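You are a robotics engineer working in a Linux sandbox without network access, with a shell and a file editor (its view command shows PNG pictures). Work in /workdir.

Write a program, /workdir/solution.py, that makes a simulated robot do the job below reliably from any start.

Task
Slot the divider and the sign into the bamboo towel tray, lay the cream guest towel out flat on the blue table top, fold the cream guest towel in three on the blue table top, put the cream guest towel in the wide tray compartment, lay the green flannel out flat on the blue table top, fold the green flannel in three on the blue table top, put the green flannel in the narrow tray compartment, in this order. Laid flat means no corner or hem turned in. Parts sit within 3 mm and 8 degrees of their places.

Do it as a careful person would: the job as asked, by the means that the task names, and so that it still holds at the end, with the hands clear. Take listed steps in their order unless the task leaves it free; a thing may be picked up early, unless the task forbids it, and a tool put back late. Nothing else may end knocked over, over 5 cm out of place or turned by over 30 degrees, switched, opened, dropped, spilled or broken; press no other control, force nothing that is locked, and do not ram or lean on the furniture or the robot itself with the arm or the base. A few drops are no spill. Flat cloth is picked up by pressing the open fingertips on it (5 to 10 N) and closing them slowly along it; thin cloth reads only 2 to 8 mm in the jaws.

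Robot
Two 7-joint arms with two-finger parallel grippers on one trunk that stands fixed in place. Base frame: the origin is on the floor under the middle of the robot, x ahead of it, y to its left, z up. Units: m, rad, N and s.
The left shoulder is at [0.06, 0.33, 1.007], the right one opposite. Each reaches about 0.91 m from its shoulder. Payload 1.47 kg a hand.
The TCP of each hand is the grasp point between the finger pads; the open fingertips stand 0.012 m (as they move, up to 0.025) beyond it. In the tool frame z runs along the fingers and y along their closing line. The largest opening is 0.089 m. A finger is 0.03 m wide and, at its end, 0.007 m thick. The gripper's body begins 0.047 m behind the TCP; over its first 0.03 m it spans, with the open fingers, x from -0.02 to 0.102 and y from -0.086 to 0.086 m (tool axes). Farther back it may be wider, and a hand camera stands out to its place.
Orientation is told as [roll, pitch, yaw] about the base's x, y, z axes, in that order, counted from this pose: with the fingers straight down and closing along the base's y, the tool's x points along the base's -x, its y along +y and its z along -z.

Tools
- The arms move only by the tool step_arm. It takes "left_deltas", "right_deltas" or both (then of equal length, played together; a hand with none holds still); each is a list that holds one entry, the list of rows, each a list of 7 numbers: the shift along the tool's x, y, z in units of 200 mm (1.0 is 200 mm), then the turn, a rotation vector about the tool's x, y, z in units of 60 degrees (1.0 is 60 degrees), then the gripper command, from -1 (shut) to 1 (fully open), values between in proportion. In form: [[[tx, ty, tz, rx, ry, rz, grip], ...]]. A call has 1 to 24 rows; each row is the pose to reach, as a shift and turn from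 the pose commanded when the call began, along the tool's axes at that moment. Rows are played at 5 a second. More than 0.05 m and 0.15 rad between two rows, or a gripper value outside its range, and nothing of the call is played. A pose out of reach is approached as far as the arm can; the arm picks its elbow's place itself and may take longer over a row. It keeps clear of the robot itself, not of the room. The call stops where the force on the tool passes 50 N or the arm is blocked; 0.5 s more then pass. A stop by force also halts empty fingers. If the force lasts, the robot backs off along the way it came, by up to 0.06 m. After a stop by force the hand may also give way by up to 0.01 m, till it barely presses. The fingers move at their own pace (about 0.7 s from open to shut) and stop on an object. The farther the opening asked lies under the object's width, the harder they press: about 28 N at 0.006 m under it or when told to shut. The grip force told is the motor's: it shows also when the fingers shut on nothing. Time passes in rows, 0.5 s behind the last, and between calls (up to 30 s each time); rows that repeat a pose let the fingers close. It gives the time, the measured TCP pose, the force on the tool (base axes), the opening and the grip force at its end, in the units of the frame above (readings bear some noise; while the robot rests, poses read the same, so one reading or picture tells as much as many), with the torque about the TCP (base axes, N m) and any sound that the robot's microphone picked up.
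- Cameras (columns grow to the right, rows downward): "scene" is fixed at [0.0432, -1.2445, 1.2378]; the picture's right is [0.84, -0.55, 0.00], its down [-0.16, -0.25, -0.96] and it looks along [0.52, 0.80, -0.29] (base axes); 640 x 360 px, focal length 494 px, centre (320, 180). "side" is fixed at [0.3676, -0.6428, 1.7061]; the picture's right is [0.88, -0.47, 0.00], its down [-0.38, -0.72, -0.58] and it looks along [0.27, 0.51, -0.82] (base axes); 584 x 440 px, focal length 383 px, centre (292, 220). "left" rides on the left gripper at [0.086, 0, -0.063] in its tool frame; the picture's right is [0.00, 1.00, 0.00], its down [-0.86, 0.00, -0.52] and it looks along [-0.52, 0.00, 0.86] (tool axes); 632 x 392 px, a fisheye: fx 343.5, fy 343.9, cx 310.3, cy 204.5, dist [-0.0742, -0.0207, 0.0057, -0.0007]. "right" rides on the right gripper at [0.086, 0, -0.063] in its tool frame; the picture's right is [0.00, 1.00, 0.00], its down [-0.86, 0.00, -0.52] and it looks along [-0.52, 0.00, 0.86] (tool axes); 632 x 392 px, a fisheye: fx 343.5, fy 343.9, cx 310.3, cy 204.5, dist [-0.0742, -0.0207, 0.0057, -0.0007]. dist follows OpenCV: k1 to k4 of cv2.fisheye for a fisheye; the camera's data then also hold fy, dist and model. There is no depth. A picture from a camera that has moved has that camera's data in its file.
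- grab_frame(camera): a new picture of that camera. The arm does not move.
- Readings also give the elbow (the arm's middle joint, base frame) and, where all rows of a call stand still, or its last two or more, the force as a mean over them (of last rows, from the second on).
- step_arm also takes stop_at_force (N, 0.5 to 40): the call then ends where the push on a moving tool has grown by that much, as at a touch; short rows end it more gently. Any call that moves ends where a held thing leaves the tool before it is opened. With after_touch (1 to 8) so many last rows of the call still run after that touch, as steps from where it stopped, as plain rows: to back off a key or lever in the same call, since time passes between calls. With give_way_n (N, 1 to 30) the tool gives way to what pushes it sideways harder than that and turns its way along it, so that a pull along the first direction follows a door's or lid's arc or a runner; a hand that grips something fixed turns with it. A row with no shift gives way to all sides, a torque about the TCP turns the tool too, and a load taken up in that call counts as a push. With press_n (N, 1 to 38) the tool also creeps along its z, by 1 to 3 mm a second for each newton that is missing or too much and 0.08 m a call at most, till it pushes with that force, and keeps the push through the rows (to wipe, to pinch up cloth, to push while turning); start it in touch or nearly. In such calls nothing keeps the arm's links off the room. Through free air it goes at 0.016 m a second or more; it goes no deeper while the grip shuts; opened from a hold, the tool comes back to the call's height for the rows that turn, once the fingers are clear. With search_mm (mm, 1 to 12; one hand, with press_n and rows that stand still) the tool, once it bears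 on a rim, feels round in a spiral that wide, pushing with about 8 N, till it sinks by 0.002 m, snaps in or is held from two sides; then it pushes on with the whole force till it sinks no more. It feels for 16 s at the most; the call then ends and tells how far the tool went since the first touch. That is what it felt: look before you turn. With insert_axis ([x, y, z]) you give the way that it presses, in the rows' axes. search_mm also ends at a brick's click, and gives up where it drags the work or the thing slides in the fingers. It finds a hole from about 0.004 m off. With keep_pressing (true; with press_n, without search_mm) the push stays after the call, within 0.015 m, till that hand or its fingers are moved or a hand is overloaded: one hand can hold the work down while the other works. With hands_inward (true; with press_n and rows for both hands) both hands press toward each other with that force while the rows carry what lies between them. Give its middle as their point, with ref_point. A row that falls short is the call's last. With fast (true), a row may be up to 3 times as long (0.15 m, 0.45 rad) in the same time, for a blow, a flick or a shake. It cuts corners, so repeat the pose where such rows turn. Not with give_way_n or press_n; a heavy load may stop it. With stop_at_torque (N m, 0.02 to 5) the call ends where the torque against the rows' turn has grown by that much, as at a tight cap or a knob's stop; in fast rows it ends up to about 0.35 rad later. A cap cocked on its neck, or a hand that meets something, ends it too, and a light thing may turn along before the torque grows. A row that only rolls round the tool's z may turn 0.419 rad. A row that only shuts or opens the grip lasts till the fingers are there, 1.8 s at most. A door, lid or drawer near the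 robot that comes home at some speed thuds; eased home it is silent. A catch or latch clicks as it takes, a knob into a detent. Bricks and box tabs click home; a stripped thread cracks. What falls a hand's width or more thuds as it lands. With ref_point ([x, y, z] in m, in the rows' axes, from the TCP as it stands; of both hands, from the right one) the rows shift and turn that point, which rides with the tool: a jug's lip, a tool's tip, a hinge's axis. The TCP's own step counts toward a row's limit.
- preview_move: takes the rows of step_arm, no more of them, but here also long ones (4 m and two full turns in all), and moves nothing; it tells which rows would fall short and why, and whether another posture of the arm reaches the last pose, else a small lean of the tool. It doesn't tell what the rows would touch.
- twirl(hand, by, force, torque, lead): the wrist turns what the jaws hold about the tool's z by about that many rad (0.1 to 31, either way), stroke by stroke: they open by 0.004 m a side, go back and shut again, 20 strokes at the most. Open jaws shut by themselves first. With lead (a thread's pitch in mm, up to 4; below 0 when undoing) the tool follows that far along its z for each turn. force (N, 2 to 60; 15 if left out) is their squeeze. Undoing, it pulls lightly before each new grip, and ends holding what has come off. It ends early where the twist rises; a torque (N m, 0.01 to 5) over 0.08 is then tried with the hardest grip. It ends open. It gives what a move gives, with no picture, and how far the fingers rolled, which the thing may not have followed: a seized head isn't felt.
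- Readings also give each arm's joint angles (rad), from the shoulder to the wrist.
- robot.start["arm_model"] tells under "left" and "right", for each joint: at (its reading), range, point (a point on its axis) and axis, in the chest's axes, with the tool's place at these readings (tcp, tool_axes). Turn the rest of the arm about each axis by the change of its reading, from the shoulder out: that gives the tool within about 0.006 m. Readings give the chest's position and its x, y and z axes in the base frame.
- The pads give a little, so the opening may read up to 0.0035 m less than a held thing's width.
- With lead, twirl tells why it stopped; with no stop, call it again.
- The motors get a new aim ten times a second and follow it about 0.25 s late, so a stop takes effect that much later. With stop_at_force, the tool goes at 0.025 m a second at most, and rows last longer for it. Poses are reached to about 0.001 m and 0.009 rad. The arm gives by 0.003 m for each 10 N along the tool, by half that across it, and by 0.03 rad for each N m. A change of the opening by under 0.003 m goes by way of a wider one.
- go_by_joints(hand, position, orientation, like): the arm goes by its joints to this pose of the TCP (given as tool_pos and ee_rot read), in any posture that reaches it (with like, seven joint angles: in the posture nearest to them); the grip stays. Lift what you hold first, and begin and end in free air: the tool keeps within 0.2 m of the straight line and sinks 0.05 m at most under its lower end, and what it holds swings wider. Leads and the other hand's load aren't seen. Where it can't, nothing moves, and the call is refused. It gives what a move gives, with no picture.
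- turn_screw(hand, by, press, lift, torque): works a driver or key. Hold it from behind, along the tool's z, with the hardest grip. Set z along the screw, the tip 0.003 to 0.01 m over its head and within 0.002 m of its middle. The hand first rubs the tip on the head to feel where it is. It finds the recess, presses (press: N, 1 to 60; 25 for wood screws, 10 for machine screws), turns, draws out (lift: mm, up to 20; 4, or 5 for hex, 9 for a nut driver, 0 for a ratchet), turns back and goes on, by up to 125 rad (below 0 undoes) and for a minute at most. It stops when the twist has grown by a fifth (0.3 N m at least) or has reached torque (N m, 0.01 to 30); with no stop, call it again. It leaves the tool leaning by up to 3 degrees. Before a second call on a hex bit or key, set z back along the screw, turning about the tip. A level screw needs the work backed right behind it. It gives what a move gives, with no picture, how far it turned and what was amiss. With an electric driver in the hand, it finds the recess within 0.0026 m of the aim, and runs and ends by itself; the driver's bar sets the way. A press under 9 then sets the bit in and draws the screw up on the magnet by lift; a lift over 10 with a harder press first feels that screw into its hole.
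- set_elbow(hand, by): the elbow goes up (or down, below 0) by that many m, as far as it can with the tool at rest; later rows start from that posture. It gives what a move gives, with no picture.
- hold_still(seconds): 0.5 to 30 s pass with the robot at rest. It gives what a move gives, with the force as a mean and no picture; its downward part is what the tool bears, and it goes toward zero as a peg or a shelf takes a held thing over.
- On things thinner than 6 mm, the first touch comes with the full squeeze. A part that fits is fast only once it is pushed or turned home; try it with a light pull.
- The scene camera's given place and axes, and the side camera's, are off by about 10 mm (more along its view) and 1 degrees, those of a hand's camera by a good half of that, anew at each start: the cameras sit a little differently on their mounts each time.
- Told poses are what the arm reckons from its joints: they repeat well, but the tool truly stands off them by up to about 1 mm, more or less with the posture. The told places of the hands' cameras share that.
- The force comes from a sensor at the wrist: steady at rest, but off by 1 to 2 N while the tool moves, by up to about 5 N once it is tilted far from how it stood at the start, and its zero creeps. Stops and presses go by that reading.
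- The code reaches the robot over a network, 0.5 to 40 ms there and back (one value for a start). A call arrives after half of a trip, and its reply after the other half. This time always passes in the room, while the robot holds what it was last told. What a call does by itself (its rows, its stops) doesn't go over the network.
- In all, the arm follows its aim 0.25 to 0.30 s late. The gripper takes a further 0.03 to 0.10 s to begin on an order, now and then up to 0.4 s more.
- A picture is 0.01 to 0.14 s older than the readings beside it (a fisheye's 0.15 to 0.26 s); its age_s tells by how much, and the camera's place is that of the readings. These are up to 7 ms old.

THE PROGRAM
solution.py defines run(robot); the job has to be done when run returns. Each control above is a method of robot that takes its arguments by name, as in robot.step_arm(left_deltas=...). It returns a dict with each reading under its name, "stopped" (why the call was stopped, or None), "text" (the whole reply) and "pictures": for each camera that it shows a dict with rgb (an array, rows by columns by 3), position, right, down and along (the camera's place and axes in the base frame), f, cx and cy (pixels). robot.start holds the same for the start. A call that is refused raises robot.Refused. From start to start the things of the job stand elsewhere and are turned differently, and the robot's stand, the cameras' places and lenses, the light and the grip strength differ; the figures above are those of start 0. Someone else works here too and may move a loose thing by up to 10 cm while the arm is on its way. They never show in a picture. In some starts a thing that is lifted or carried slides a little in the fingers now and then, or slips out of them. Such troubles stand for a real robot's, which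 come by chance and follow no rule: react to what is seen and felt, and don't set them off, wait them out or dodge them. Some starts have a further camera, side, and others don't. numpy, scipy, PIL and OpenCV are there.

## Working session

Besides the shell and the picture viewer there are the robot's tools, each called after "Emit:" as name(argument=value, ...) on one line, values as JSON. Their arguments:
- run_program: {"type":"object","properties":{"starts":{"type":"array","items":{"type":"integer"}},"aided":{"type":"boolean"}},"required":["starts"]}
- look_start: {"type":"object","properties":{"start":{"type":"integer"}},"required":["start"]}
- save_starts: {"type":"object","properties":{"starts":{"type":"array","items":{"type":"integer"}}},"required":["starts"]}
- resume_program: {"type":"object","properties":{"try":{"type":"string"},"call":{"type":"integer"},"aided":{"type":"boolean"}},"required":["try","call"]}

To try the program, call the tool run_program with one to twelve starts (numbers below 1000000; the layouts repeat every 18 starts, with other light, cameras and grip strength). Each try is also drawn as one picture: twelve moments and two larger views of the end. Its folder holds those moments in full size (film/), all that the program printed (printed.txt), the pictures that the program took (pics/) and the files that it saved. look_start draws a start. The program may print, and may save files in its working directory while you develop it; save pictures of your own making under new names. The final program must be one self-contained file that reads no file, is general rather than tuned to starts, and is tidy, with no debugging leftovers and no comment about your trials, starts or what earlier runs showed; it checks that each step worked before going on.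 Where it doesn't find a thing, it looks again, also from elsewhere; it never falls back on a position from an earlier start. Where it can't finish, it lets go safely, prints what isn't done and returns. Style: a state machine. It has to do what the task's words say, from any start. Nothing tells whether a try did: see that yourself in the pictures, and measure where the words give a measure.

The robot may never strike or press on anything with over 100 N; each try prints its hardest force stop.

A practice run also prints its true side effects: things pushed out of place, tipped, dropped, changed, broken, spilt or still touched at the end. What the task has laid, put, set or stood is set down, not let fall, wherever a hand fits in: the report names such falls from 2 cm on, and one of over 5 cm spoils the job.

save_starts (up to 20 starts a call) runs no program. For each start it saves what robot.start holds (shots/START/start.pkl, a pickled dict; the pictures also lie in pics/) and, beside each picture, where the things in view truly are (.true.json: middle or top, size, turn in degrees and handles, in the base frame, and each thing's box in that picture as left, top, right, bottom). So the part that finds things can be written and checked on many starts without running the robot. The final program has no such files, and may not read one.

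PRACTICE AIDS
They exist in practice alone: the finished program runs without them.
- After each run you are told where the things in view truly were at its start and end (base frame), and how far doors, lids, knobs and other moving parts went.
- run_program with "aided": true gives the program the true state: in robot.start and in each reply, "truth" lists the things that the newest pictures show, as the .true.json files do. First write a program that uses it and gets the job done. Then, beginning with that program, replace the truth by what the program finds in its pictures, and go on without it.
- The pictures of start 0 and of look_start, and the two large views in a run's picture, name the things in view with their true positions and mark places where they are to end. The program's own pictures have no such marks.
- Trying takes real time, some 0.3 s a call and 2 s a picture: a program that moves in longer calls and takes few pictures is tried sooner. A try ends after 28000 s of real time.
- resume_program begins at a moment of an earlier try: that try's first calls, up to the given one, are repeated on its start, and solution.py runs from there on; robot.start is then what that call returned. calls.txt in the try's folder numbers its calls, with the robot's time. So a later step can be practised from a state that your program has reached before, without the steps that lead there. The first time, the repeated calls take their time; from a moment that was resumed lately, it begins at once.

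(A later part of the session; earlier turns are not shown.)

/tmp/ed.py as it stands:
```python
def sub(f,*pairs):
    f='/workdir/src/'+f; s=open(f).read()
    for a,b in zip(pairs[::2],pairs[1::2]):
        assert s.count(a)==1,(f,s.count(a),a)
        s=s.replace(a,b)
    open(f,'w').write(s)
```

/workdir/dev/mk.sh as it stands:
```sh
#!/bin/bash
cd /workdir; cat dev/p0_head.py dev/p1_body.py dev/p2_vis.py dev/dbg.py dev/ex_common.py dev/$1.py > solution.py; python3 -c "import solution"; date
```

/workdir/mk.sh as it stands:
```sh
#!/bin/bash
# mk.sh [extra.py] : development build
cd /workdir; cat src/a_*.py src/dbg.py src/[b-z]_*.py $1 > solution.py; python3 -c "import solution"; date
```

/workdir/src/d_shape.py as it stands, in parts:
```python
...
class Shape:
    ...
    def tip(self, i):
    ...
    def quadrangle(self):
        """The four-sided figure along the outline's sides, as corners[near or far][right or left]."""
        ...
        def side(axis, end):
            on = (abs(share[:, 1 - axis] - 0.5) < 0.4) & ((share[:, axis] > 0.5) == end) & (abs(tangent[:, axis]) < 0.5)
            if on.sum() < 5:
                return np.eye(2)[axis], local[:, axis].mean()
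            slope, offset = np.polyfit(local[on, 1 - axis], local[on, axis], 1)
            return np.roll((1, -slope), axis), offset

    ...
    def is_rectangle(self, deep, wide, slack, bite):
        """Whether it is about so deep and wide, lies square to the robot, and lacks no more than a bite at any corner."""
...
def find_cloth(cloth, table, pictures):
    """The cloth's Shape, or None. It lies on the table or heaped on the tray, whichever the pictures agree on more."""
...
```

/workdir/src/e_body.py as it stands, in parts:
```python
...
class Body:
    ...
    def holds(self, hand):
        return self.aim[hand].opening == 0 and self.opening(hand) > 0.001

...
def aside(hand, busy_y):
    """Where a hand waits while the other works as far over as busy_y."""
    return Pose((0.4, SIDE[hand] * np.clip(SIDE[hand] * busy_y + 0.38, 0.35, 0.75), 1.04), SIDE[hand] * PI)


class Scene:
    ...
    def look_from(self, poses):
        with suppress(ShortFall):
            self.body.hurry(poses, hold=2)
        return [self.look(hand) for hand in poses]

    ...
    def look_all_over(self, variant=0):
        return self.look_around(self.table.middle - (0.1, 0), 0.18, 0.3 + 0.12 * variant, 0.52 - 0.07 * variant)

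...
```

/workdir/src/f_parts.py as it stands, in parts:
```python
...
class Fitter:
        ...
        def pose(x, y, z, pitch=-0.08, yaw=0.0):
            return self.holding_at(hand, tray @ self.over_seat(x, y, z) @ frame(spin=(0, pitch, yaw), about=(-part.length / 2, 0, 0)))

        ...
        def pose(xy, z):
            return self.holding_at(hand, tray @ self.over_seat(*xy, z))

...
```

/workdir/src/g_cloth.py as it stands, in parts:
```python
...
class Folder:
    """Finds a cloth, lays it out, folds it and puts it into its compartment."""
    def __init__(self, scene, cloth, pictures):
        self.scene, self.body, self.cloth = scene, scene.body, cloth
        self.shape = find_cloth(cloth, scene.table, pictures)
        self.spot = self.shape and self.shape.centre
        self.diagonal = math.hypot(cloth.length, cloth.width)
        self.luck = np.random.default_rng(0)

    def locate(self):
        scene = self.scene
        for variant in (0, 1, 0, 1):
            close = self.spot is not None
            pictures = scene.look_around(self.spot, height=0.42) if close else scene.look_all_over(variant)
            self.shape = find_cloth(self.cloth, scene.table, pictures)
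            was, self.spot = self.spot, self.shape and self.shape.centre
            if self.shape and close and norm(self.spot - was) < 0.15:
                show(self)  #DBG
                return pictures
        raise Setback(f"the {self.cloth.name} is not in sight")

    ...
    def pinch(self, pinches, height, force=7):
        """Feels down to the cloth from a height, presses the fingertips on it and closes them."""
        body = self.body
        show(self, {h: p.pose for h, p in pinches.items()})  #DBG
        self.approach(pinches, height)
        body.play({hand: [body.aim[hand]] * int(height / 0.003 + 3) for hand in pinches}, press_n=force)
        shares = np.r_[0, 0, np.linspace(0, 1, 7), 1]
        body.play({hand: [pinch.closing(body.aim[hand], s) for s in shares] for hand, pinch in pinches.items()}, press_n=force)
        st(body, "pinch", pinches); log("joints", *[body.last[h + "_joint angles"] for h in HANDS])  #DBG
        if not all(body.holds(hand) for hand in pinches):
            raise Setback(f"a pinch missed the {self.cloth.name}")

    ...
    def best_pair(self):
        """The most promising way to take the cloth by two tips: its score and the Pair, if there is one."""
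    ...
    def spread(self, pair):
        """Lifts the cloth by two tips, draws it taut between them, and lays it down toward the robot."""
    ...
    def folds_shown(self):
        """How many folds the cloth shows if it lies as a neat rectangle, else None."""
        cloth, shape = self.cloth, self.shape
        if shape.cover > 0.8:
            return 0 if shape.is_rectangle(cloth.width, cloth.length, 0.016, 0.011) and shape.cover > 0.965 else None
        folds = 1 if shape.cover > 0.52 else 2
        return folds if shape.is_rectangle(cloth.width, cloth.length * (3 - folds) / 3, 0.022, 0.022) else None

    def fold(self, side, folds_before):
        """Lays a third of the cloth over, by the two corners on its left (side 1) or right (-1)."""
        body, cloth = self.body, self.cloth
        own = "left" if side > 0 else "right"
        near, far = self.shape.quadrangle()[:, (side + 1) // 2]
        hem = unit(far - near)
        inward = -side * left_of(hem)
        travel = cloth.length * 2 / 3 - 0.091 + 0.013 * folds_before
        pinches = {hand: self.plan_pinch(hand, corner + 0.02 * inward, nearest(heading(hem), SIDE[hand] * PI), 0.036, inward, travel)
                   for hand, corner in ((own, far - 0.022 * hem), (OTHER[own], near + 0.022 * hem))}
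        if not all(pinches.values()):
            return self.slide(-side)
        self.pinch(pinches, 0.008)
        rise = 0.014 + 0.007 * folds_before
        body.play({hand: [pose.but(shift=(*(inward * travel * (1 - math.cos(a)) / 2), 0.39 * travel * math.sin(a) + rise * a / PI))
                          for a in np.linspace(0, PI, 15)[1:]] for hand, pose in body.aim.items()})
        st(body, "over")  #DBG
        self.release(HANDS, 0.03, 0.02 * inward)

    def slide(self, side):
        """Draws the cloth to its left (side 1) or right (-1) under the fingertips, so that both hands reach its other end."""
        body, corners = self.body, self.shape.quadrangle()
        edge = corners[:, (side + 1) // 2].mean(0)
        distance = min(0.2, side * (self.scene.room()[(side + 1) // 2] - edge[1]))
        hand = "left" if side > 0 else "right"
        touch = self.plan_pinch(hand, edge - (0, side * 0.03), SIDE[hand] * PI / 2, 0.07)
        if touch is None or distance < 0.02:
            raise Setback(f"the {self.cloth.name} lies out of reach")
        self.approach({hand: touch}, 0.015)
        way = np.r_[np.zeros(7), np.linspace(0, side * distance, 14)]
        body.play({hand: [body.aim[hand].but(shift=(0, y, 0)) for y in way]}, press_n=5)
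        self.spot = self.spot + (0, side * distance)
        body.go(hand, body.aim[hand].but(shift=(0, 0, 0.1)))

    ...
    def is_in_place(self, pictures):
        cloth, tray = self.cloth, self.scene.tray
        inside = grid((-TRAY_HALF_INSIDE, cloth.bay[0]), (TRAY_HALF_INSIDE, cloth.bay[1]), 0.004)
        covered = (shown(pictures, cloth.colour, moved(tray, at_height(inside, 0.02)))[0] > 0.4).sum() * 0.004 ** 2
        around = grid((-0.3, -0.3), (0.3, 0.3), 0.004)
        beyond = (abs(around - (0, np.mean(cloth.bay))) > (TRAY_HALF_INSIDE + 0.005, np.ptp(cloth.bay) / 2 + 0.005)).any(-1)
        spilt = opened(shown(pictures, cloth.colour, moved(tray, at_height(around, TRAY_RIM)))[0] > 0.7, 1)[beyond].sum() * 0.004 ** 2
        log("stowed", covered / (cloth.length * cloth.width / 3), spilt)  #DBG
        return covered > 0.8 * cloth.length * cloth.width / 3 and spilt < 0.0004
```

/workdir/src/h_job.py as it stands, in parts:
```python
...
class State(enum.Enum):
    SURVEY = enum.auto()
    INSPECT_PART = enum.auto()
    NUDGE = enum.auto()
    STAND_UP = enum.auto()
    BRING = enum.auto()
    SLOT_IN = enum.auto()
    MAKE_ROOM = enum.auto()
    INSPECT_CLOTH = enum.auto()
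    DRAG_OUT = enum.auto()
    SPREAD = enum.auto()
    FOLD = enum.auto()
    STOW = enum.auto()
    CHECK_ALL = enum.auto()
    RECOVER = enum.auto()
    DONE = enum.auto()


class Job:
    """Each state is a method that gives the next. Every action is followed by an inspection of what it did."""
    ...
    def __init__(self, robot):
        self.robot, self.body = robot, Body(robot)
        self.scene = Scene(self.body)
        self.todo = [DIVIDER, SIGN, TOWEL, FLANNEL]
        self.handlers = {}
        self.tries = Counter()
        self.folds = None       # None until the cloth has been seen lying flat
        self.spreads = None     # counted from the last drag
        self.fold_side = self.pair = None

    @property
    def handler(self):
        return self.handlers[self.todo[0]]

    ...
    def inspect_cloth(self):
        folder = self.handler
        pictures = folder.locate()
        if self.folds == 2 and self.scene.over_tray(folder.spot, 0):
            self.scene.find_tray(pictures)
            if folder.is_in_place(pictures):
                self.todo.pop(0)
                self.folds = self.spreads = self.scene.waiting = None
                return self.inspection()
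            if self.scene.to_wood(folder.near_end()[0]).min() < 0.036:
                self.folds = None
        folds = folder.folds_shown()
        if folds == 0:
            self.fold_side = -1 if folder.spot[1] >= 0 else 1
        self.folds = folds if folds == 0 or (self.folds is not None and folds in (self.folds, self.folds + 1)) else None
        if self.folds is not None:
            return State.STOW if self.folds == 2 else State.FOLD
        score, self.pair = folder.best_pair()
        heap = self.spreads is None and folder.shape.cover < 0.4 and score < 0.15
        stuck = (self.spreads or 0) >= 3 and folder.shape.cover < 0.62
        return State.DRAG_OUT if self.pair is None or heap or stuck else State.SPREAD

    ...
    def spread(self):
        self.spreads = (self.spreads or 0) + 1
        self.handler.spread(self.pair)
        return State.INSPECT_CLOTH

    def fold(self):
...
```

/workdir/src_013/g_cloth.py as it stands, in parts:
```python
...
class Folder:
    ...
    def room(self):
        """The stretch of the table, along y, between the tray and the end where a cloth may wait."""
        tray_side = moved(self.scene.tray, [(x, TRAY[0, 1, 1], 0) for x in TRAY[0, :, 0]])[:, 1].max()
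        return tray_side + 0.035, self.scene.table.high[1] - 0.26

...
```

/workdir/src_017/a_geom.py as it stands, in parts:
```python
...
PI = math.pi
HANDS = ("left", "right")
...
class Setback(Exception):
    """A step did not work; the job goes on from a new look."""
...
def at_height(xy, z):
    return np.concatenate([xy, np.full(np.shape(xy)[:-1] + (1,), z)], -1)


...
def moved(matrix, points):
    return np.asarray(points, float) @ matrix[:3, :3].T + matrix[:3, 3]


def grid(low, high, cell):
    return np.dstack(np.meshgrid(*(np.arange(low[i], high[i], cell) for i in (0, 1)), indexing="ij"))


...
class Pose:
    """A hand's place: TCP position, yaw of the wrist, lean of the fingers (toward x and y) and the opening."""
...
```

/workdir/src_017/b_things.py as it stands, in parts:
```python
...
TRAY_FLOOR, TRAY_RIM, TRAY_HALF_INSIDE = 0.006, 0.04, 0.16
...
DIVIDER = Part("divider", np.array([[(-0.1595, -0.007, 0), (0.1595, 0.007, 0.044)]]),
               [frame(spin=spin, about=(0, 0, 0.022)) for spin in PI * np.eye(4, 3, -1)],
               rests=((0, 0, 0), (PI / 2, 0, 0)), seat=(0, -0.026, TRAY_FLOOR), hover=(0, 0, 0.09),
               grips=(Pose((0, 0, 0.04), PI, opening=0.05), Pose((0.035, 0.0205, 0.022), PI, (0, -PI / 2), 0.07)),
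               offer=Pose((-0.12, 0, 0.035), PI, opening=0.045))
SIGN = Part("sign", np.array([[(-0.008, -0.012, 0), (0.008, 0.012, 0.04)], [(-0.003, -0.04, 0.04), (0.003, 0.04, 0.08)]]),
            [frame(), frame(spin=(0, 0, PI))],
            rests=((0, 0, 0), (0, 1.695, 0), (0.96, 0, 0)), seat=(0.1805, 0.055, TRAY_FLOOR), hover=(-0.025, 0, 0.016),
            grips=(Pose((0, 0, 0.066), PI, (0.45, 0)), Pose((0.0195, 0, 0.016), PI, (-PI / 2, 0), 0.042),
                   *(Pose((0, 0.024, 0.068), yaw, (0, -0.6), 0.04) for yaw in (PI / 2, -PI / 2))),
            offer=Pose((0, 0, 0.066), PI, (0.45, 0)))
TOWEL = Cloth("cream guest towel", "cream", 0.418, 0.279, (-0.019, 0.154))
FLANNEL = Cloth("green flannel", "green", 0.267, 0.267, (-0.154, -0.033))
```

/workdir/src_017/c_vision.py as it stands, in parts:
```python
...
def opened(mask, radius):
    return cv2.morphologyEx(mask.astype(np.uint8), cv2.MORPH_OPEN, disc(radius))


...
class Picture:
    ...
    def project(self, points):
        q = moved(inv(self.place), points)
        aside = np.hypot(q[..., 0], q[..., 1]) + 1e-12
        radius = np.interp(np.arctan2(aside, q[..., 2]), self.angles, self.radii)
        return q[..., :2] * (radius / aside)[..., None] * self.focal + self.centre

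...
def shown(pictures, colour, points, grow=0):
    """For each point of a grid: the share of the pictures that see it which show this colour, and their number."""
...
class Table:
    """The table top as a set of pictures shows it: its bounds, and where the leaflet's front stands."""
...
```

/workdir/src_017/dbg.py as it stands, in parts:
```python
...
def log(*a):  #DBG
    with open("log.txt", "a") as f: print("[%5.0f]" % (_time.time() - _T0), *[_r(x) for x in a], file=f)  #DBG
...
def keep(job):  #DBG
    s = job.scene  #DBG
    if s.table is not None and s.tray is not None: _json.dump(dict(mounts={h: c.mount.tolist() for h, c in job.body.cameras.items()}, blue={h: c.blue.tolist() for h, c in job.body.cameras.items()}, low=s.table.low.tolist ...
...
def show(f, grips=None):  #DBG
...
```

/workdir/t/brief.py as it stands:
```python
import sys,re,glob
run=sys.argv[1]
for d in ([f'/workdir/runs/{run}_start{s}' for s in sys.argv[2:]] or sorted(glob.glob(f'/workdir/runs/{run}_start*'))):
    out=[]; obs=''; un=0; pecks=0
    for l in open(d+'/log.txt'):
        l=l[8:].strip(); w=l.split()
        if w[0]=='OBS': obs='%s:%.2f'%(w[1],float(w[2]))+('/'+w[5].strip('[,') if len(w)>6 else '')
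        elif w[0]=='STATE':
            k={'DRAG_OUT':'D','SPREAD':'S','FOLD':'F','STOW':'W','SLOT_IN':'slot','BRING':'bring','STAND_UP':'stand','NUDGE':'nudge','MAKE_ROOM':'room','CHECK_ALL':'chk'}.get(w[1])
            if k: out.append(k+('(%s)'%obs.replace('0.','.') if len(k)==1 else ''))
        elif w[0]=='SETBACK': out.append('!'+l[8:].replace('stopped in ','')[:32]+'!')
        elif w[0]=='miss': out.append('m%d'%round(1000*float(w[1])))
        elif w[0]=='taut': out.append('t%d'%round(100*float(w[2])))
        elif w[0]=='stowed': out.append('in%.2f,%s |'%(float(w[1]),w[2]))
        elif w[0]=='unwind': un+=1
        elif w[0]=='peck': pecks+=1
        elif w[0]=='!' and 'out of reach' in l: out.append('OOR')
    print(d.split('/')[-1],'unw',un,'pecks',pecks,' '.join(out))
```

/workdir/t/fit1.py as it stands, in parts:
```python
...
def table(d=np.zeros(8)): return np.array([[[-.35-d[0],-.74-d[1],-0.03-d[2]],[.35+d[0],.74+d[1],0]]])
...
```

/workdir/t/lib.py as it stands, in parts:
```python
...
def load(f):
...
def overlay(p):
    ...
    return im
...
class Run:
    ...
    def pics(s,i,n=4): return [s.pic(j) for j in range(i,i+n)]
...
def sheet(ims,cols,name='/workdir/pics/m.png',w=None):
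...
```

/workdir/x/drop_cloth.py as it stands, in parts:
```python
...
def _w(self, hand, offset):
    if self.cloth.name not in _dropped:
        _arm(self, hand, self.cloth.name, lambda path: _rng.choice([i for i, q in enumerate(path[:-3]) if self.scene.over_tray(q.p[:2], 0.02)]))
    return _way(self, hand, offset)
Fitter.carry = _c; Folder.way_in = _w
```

View /workdir/pics/m.png

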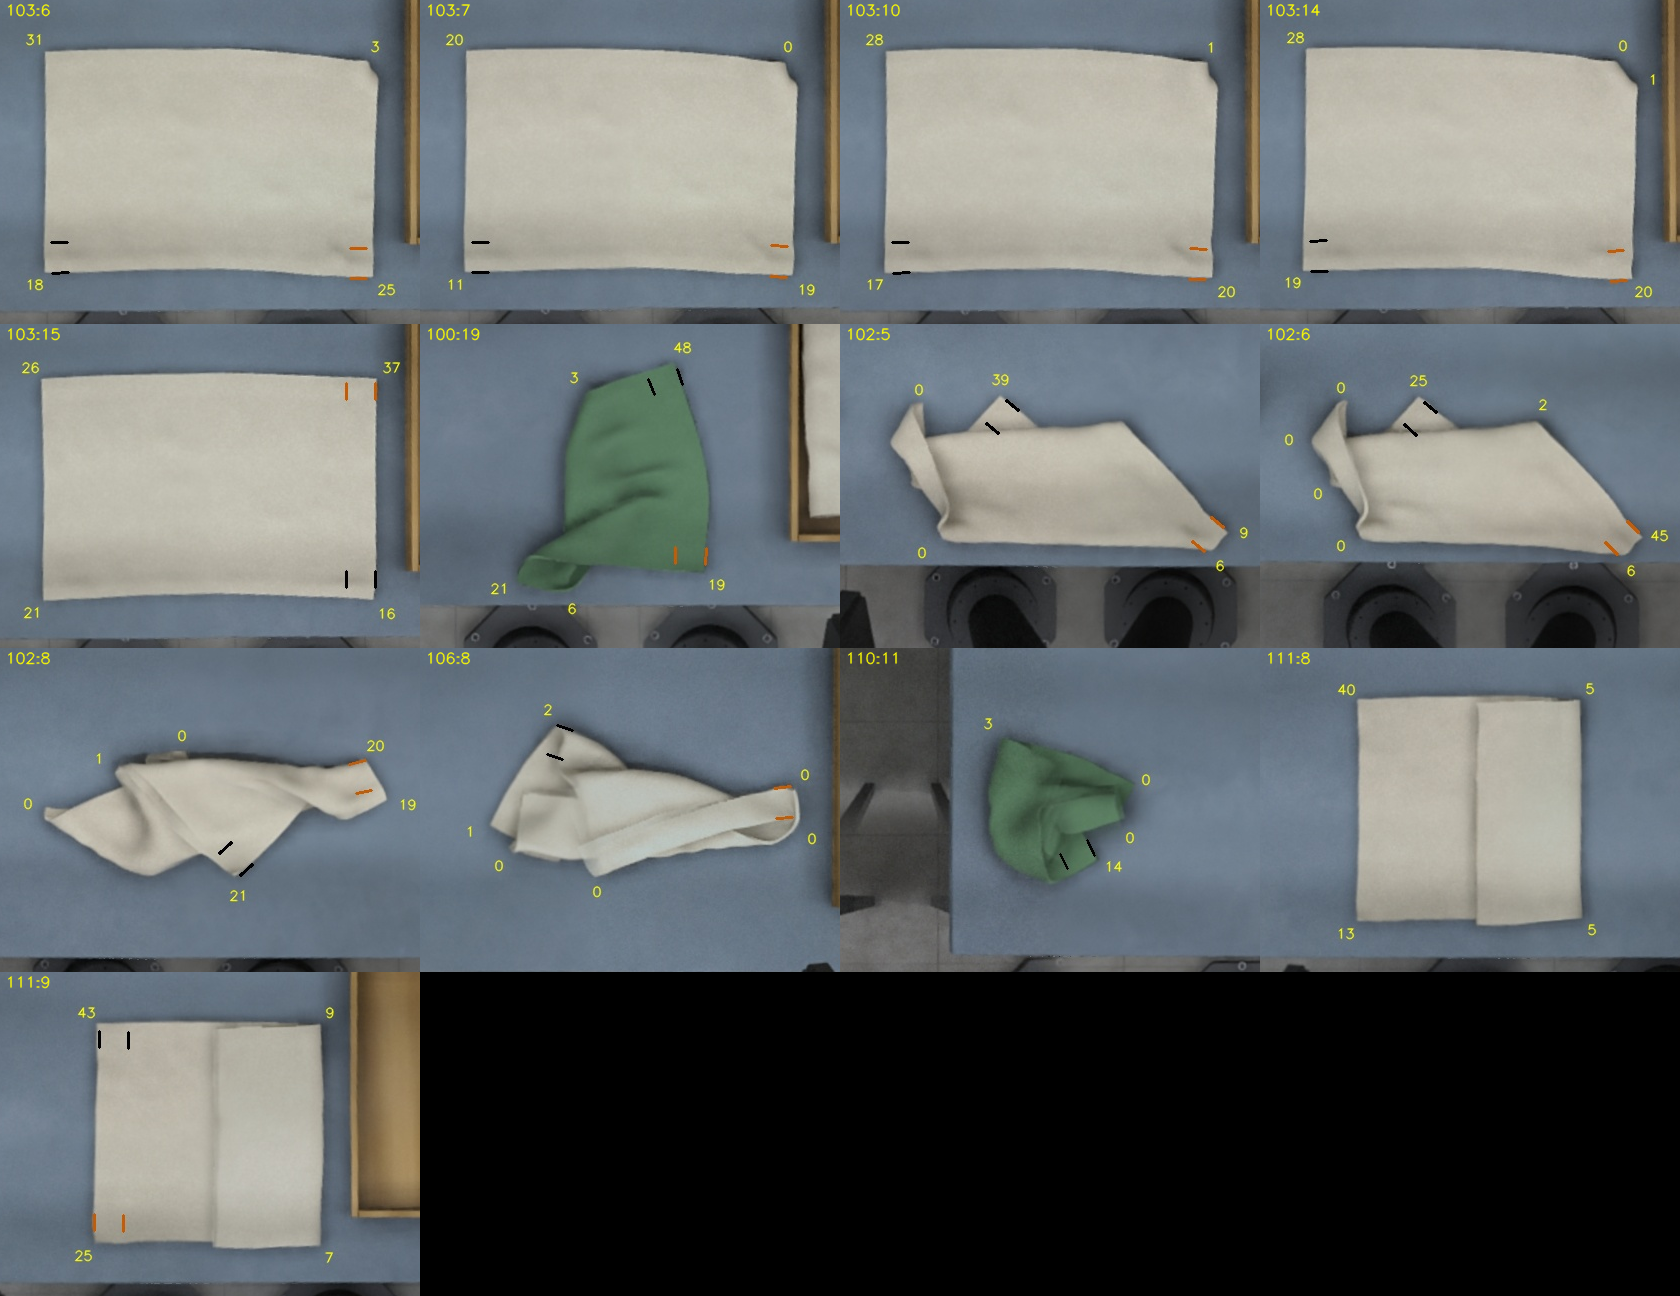

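```bash
cd /workdir && cat > t/spill.py <<'E'
exec(open('/workdir/t/lib.py').read())
R=Run(sys.argv[1]); P=R.pics(len(R.files)-4); cloth=TOWEL
around = grid((-0.3, -0.3), (0.3, 0.3), 0.004)
beyond = (abs(around - (0, np.mean(cloth.bay))) > (TRAY_HALF_INSIDE + 0.005, np.ptp(cloth.bay) / 2 + 0.005)).any(-1)
sh,seen=shown(P, cloth.colour, moved(R.tray, at_height(around, TRAY_RIM)))
m=(opened(sh>0.7,1)>0)&beyond
print(around[m].round(3).tolist(),seen[m])
ims=[]
for p in P:
    im=overlay(p)
    for uv in p.project(moved(R.tray,at_height(around[m],TRAY_RIM))): cv2.circle(im,uv.astype(int),6,(0,0,0),1)
    ims.append(im)
sheet(ims,2)
E
python3 t/spill.py 019_start110
```

```text
[[0.184, 0.04], [0.188, 0.036], [0.188, 0.04], [0.188, 0.044], [0.188, 0.06], [0.188, 0.064], [0.188, 0.068], [0.192, 0.036], [0.192, 0.04], [0.192, 0.044], [0.192, 0.056], [0.192, 0.06], [0.192, 0.064], [0.192, 0.068], [0.192, 0.072], [0.196, 0.04], [0.196, 0.06], [0.196, 0.064], [0.196, 0.068]] [2 2 2 2 2 2 2 2 2 2 2 2 2 2 2 2 2 2 2]
```

```bash
cd /workdir && ls x dev t; head -30 x/res*.py 2>/dev/null; grep -E "STATE (SPREAD|INSPECT_CLOTH)" runs/019_start103/log.txt | sed -n 4,10p; grep -E "^.{8}table" runs/019_start103/log.txt
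```

```text
dev:
asm_truth.py
base.py
dbg.py
e1.py
e2.py
e3.py
e4.py
e5.py
e6.py
e7.py
e8.py
e8b.py
ex_common.py
last.sh
mk.sh
mont.py
p0_head.py
p1_body.py
p2_vis.py
util.py

t:
a1.py
a10.py
a2.py
a3.py
a4.py
a5.py
a6.py
a7.py
a8.py
a9.py
brief.py
c11.pkl
c13.pkl
c2.pkl
c4.pkl
c6.pkl
cal.pkl
cal1.py
cal2.pkl
cases.py
ed.py
ends.py
fit.py
fit1.py
folds.py
heap.py
hz.py
kin.py
lay.py
lib.py
miss.py
mock.py
osheet.py
pick.py
spill.py
tips.py
tips_a.pkl
tips_b.pkl
v1.py
v2.py
v3.py
v4.py
v5.py
wb.py

x:
drop_cloth.py
drop_parts.py
lim.py
press.py
[  592] STATE INSPECT_CLOTH cream guest towel t=227.6
[  601] STATE SPREAD cream guest towel t=231.7
[  663] STATE INSPECT_CLOTH cream guest towel t=252.6
[  676] STATE SPREAD cream guest towel t=262.0
[  736] STATE INSPECT_CLOTH cream guest towel t=283.1
[  744] STATE SPREAD cream guest towel t=287.1
[  810] STATE INSPECT_CLOTH cream guest towel t=308.0
[   62] table [0.36, -0.75] [1.08, 0.75] leaflet [0.105, 0.035] 0.12 1.7391
```

```bash
cd /workdir && cat > /tmp/e.py <<'E'
exec(open('/workdir/t/ed.py').read())
sub('g_cloth.py',
'''        spilt = opened(shown(pictures, cloth.colour, moved(tray, at_height(around, TRAY_RIM)))[0] > 0.7, 1)[beyond].sum() * 0.004 ** 2
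''','''        at_rim = opened(shown(pictures, cloth.colour, moved(tray, at_height(around, TRAY_RIM)))[0] > 0.7, 1)
        spilt = ndimage.binary_propagation(at_rim & ~beyond, mask=at_rim)[beyond].sum() * 0.004 ** 2
''',
'''        self.luck = np.random.default_rng(0)
''','''        self.luck = np.random.default_rng(0)
        self.misses = []        # where pinches have missed since the cloth was last lifted
''',
'''                show(self)  #DBG
''','''                for tip in self.shape.tips:
                    tip.merit *= 0.15 ** sum(norm(tip.point - xy) < 0.05 for xy in self.misses)
                show(self)  #DBG
''',
'''        if not all(body.holds(hand) for hand in pinches):
            raise Setback(f"a pinch''','''        missed = [pinch.pose.p[:2] for hand, pinch in pinches.items() if not body.holds(hand)]
        self.misses = self.misses + missed if missed else []
        if missed:
            raise Setback(f"a pinch''')
E
python3 /tmp/e.py
cat > t/restore.py <<'E'
# restore.py RUN_startN > x/head.py : dev helper for resume_program
import sys,json
k=json.load(open(f'/workdir/runs/{sys.argv[1]}/keep.json')); k.pop('shots'); k.pop('obs')
print('K =',k)
print('''
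def restored(robot):
    j = Job(robot); t = j.scene.table = Table.__new__(Table)
    t.low, t.high, t.leaflet = (np.array(K[n]) for n in ("low", "high", "leaflet")); t.middle = (t.low + t.high) / 2; t.cells = grid(t.low, t.high, t.CELL)
    for h in HANDS: j.body.cameras[h].mount = np.array(K["mounts"][h]); j.body.cameras[h].blue = np.array(K["blue"][h])
    j.scene.tray = np.array(K["tray"]); j.scene.fitted = [DIVIDER, SIGN]
    return j
''')
E
python3 t/restore.py 019_start103 > x/smooth.py; cat >> x/smooth.py <<'E'
def run(robot):
    j = restored(robot); pics = j.scene.look_all_over()
    j.scene.waiting = find_cloth(FLANNEL, j.scene.table, pics); f = Folder(j.scene, TOWEL, pics); room = j.scene.room
    f.locate(); f.folds_shown()
    b = j.body; c = f.shape.quadrangle()[1, 0]
    j.scene.look_from({"right": Pose((c[0] - 0.03, c[1] - 0.1, 0.88), -PI / 2 + 0.3, (0, 0.2)), "left": aside("left", 0)})
    j.scene.look_from({"right": Pose((c[0] - 0.01, c[1] - 0.05, 0.84), -1.4 * PI, (0, 0.3)), "left": aside("left", 0)})
    for _ in range(2):
        j.scene.room = lambda: (room()[0], f.shape.outline[:, 1].max() + 0.07)
        f.slide(1); f.locate(); log("folds", f.folds_shown())
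E
./mk.sh x/smooth.py; awk '$2>282 && $2<288' runs/019_start103/calls.txt | tr '\n' ';'
```

```text
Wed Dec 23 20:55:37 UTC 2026
181 283.1 s step_arm;182 285.5 s step_arm;183 285.5 s grab_frame;184 285.5 s grab_frame;185 287.1 s step_arm;186 287.1 s grab_frame;187 287.1 s grab_frame;
```

Emit:
resume_program(try="019_start103", call=187, aided=true)

```text
start 103: the program ran to its end; ended at 332 s after 38 calls; force stops 0; side effects: none; picture: runs/020_start103/film.png
truly, at the start (base frame, m): dark divider middle [0.659, -0.044, 0.762], turned -152.0 degrees; towel sign middle [0.699, 0.207, 0.78], turned -65.0 degrees; cream guest towel middle [0.734, 0.464, 0.762], its own corners [[0.739, 0.556, 0.75], [0.667, 0.474, 0.743], [0.679, 0.326, 0.743], [0.739, 0.546, 0.79]], 24% lying open; blue table top top [0.72, 0.0, 0.74], turned -90.0 degrees; wide tray compartment top [0.615, -0.308, 0.746], turned -90.0 degrees; green flannel middle [0.511, 0.313, 0.762], its own corners [[0.547, 0.307, 0.743], [0.51, 0.22, 0.746], [0.457, 0.223, 0.747], [0.586, 0.388, 0.745]], 26% lying open; narrow tray compartment top [0.615, -0.469, 0.746], turned -90.0 degrees; bamboo towel tray middle [0.629, -0.375, 0.76], turned -90.0 degrees
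truly, at the end (base frame, m): dark divider middle [0.612, -0.401, 0.768], turned 90.0 degrees; towel sign middle [0.793, -0.319, 0.786], turned -90.0 degrees; cream guest towel middle [0.547, 0.141, 0.743], its own corners [[0.684, 0.35, 0.743], [0.409, 0.348, 0.745], [0.409, -0.066, 0.743], [0.679, -0.067, 0.743]], 100% lying open; blue table top top [0.72, 0.0, 0.74], turned -90.0 degrees; wide tray compartment top [0.612, -0.307, 0.746], turned -90.0 degrees; green flannel middle [0.544, 0.612, 0.763], its own corners [[0.569, 0.604, 0.76], [0.56, 0.531, 0.743], [0.491, 0.552, 0.747], [0.633, 0.688, 0.764]], 27% lying open; narrow tray compartment top [0.612, -0.468, 0.746], turned -90.0 degrees; bamboo towel tray middle [0.626, -0.375, 0.76], turned -90.0 degrees
```

```bash
cd /workdir; grep -E "OBS|rect|folds" runs/020_start103/log.txt | cut -c9-220; ls runs/020_start103/pics/*.png | wc -l; python3 - <<'E'
import cv2,glob,numpy as np
d='/workdir/runs/020_start103/'
F=[f for f in sorted(glob.glob(d+'pics/*.png')) if '/000_' not in f]
a=[cv2.imread(d+'o%02d.jpg'%i) for i in (1,2,3)]; a=[cv2.resize(i,(421,337)) for i in a]
b=np.hstack([cv2.imread(f) for f in F[8:10]])[:,:1263]
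cv2.imwrite('/workdir/pics/m.png',np.vstack([np.hstack(a),b]))
E
```

```text
OBS 1 0.9824 [0.5473, 0.0312] [0.98, 0.758, [[0.685, 0.236, 0.743], [0.411, 0.237, 0.745], [0.404, -0.172, 0.743], [0.659, -0.155, 0.743]]]
rect [0.2738, 0.2807] [0.4123, 0.417] -0.0167 [0.0003, 0.0003, 0.018, 0.0077] 0.9824
OBS 2 1.0004 [0.5466, 0.0872] [0.99, 0.749, [[0.685, 0.294, 0.743], [0.409, 0.294, 0.745], [0.406, -0.119, 0.743], [0.676, -0.123, 0.743]]]
rect [0.2732, 0.2818] [0.4197, 0.4219] -0.0035 [0.002, 0.002, 0.0043, 0.0063] 1.0004
folds 0
OBS 3 0.9998 [0.548, 0.1419] [1.0, 0.749, [[0.684, 0.35, 0.743], [0.409, 0.348, 0.745], [0.409, -0.066, 0.743], [0.679, -0.067, 0.743]]]
rect [0.273, 0.282] [0.4201, 0.4214] 0.0044 [0.0018, 0.0025, 0.004, 0.0065] 0.9998
folds 0
21
```

View /workdir/pics/m.png

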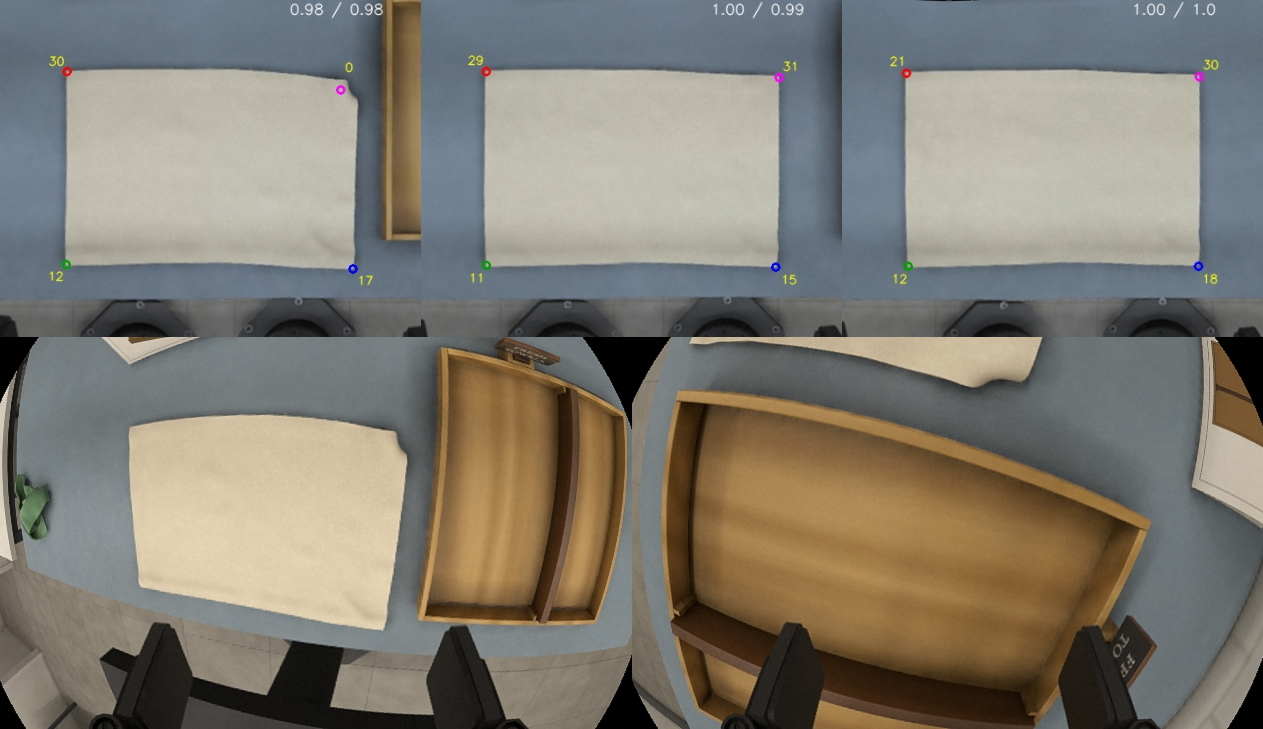

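```bash
cd /workdir
python3 - <<'E'
import glob,re
for d in sorted(glob.glob('/workdir/runs/01[4579]_*')):
    L=open(d+'/log.txt').read().split('\n'); last=None;obs=0
    for l in L:
        l=l[8:]
        if l.startswith('OBS'): obs=l.split()[1]
        if l.startswith('rect'): last=l
        if l.startswith('STATE SPREAD') and last and float(last.split()[-1])>0.885: print(d[-12:],obs,last); last=None
E
```

```text
/014_start12 11 rect [0.2644, 0.2698] [0.2362, 0.2796] 0.0098 [0.0021, 0.0457, 0.004, 0.0132] 0.9168
s/014_start8 12 rect [0.2707, 0.2408] [0.2568, 0.2727] 0.2908 [0.0106, 0.0085, 0.0031, 0.0096] 0.9373
/015_start19 7 rect [0.3859, 0.377] [0.277, 0.2822] -0.0395 [0.0017, 0.0051, 0.0071, 0.0037] 0.9112
/015_start20 7 rect [0.4066, 0.3953] [0.2814, 0.2804] -0.0193 [0.0031, 0.0046, 0.0051, 0.001] 0.9646
/015_start22 5 rect [0.2299, 0.2927] [0.3846, 0.4109] -0.0785 [0.0008, 0.0027, 0.0145, 0.0178] 0.8888
/015_start22 13 rect [0.2693, 0.2687] [0.2598, 0.267] -0.1826 [0.0075, 0.0026, 0.0397, 0.0054] 0.9696
/015_start25 11 rect [0.2678, 0.2789] [0.4056, 0.4151] -0.007 [0.0043, 0.0013, 0.0095, 0.007] 0.9624
/015_start27 7 rect [0.4035, 0.3891] [0.2797, 0.2828] -0.017 [0.0035, 0.0007, 0.0043, 0.0024] 0.9541
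/015_start31 8 rect [0.262, 0.2849] [0.4205, 0.3822] 0.0415 [0.0034, 0.0034, 0.0342, 0.0089] 0.9207
/015_start32 9 rect [0.279, 0.2787] [0.4017, 0.4156] -0.0246 [0.0021, 0.0008, 0.0106, 0.008] 0.9744
/015_start35 7 rect [0.3853, 0.3801] [0.2732, 0.2832] -0.0024 [0.0036, 0.0003, 0.0058, 0.006] 0.9108
/015_start35 15 rect [0.3848, 0.3717] [0.2765, 0.2809] -0.0663 [0.009, 0.0003, 0.0048, 0.0014] 0.9028
/017_start54 10 rect [0.2816, 0.2833] [0.4258, 0.3634] 0.0461 [0.0123, 0.0005, 0.0058, 0.0078] 0.9384
/017_start55 6 rect [0.2398, 0.291] [0.3885, 0.4091] -0.0725 [0.0009, 0.0016, 0.0161, 0.0167] 0.904
/017_start57 7 rect [0.2718, 0.2825] [0.3947, 0.4161] -0.1182 [0.0059, 0.0015, 0.0092, 0.0104] 0.9589
/017_start57 26 rect [0.2352, 0.2968] [0.411, 0.4067] -0.1937 [0.0497, 0.0134, 0.0115, 0.0089] 0.8996
/017_start57 27 rect [0.2062, 0.3027] [0.4248, 0.4184] -0.231 [0.0179, 0.0226, 0.0052, 0.0066] 0.8959
/017_start57 28 rect [0.201, 0.3019] [0.4315, 0.4175] -0.2098 [0.0164, 0.0232, 0.007, 0.0044] 0.8883
019_start100 7 rect [0.3785, 0.3769] [0.2781, 0.2819] 0.0277 [0.0004, 0.003, 0.0037, 0.003] 0.9067
019_start102 10 rect [0.3881, 0.385] [0.2716, 0.2858] 0.0015 [0.0019, 0.001, 0.0078, 0.0037] 0.9217
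019_start103 5 rect [0.2588, 0.2864] [0.4025, 0.4053] -0.0381 [0.0015, 0.0032, 0.0325, 0.0128] 0.9352
019_start103 6 rect [0.2744, 0.2803] [0.4115, 0.4174] -0.0159 [0.0003, 0.0005, 0.0141, 0.0085] 0.9835
019_start103 7 rect [0.2738, 0.2792] [0.4117, 0.4165] -0.0164 [0.0003, 0.0005, 0.0171, 0.0072] 0.9784
019_start103 8 rect [0.2753, 0.2799] [0.408, 0.4177] -0.0278 [0.0015, 0.0004, 0.0317, 0.0079] 0.9752
019_start103 9 rect [0.2755, 0.2787] [0.4109, 0.4163] -0.0182 [0.0003, 0.0004, 0.0223, 0.0081] 0.9792
019_start103 10 rect [0.2741, 0.2805] [0.4084, 0.417] -0.0203 [0.0014, 0.0012, 0.0159, 0.0078] 0.9788
019_start103 11 rect [0.2746, 0.2813] [0.4085, 0.4159] -0.0208 [0.0001, 0.0005, 0.0199, 0.008] 0.979
019_start103 12 rect [0.276, 0.2793] [0.412, 0.4167] -0.0214 [0.0012, 0.0006, 0.0234, 0.0076] 0.9823
019_start103 13 rect [0.2748, 0.2795] [0.4105, 0.4177] -0.0235 [0.0009, 0.0006, 0.0192, 0.0075] 0.981
019_start103 14 rect [0.2765, 0.2783] [0.4114, 0.4182] -0.0278 [0.0007, 0.0008, 0.0223, 0.007] 0.9836
019_start106 11 rect [0.2745, 0.2841] [0.4171, 0.388] 0.0657 [0.0049, 0.0011, 0.021, 0.0082] 0.956
019_start106 12 rect [0.2751, 0.2772] [0.4138, 0.4193] -0.0261 [0.0027, 0.0002, 0.0147, 0.0062] 0.9861
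019_start109 7 rect [0.2408, 0.2941] [0.3666, 0.4186] -0.008 [0.0026, 0.0013, 0.0183, 0.0168] 0.8912
019_start110 25 rect [0.3992, 0.393] [0.2815, 0.2833] 0.0049 [0.0002, 0.0066, 0.0035, 0.0011] 0.9581
019_start110 44 rect [0.3924, 0.4175] [0.2808, 0.2801] 0.0383 [0.0016, 0.0096, 0.0021, 0.0045] 0.9739
```

```bash
cd /workdir && cat > /tmp/e.py <<'E'
exec(open('/workdir/t/ed.py').read())
sub('g_cloth.py',
'''    def fold(self, side, folds_before):''','''    def is_nearly_flat(self):
        return self.shape.cover > 0.915 and self.shape.is_rectangle(self.cloth.width, self.cloth.length, 0.06, 0.06)

    def fold(self, side, folds_before):''',
'''    def slide(self, side):
        """Draws the cloth to its left (side 1) or right (-1) under the fingertips, so that both hands reach its other end."""
''','''    def slide(self, side, distance=0.2):
        """Draws the cloth to its left (side 1) or right (-1) under the fingertips, as far as there is room."""
''',
'distance = min(0.2, side','distance = min(distance, side',
'''raise Setback(f"the {self.cloth.name} lies out of reach")''','''raise Setback(f"there is no way to slide the {self.cloth.name}")''')
sub('h_job.py',
'''    FOLD = enum.auto()
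''','''    SMOOTH = enum.auto()
    FOLD = enum.auto()
''',
'''        self.fold_side = self.pair = None
''','''        self.slides = []        # the sides to which it has not been slid since it was spread
        self.fold_side = self.pair = None
''',
'''        score, self.pair = folder.best_pair()
''','''        if self.slides and folder.is_nearly_flat():
            return State.SMOOTH
        score, self.pair = folder.best_pair()
''',
'''        self.handler.spread(self.pair)
        return State.INSPECT_CLOTH
''','''        self.slides = [1, -1] if sum(self.scene.room()) > 0 else [-1, 1]
        self.handler.spread(self.pair)
        return State.INSPECT_CLOTH

    def smooth(self):
        """A slide rolls out a corner or hem that is turned under on the trailing side."""
        self.handler.slide(self.slides.pop(0), 0.1)
        return State.INSPECT_CLOTH
''')
E
python3 /tmp/e.py; sed -i "s/'FOLD':'F'/'FOLD':'F','SMOOTH':'M'/" t/brief.py; ./mk.sh && timeout 400 python3 t/mock.py 2>&1 | grep -E "!!|Error|Refused|=====" | head
```

```text
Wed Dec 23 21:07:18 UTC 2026
===== 0.72 -0.2
===== 0.77 -0.05
===== 0.67 0.15
===== 0.57 -0.35
===== 0.62 0
```

```bash
cd /workdir && python3 - <<'E'
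s=open('/workdir/x/drop_cloth.py').read()
s=s.replace("if self.cloth.name not in _dropped:","if self.cloth is FLANNEL and self.cloth.name not in _dropped and min(norm(self.scene.table.middle - m) for m in ((.67, -.25), (.67, .15))) < 0.025:").replace("Fitter.carry = _c; ","")
open('/workdir/x/drop_flannel.py','w').write(s)
E
./mk.sh x/drop_flannel.py
```

```text
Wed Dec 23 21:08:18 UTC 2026
```

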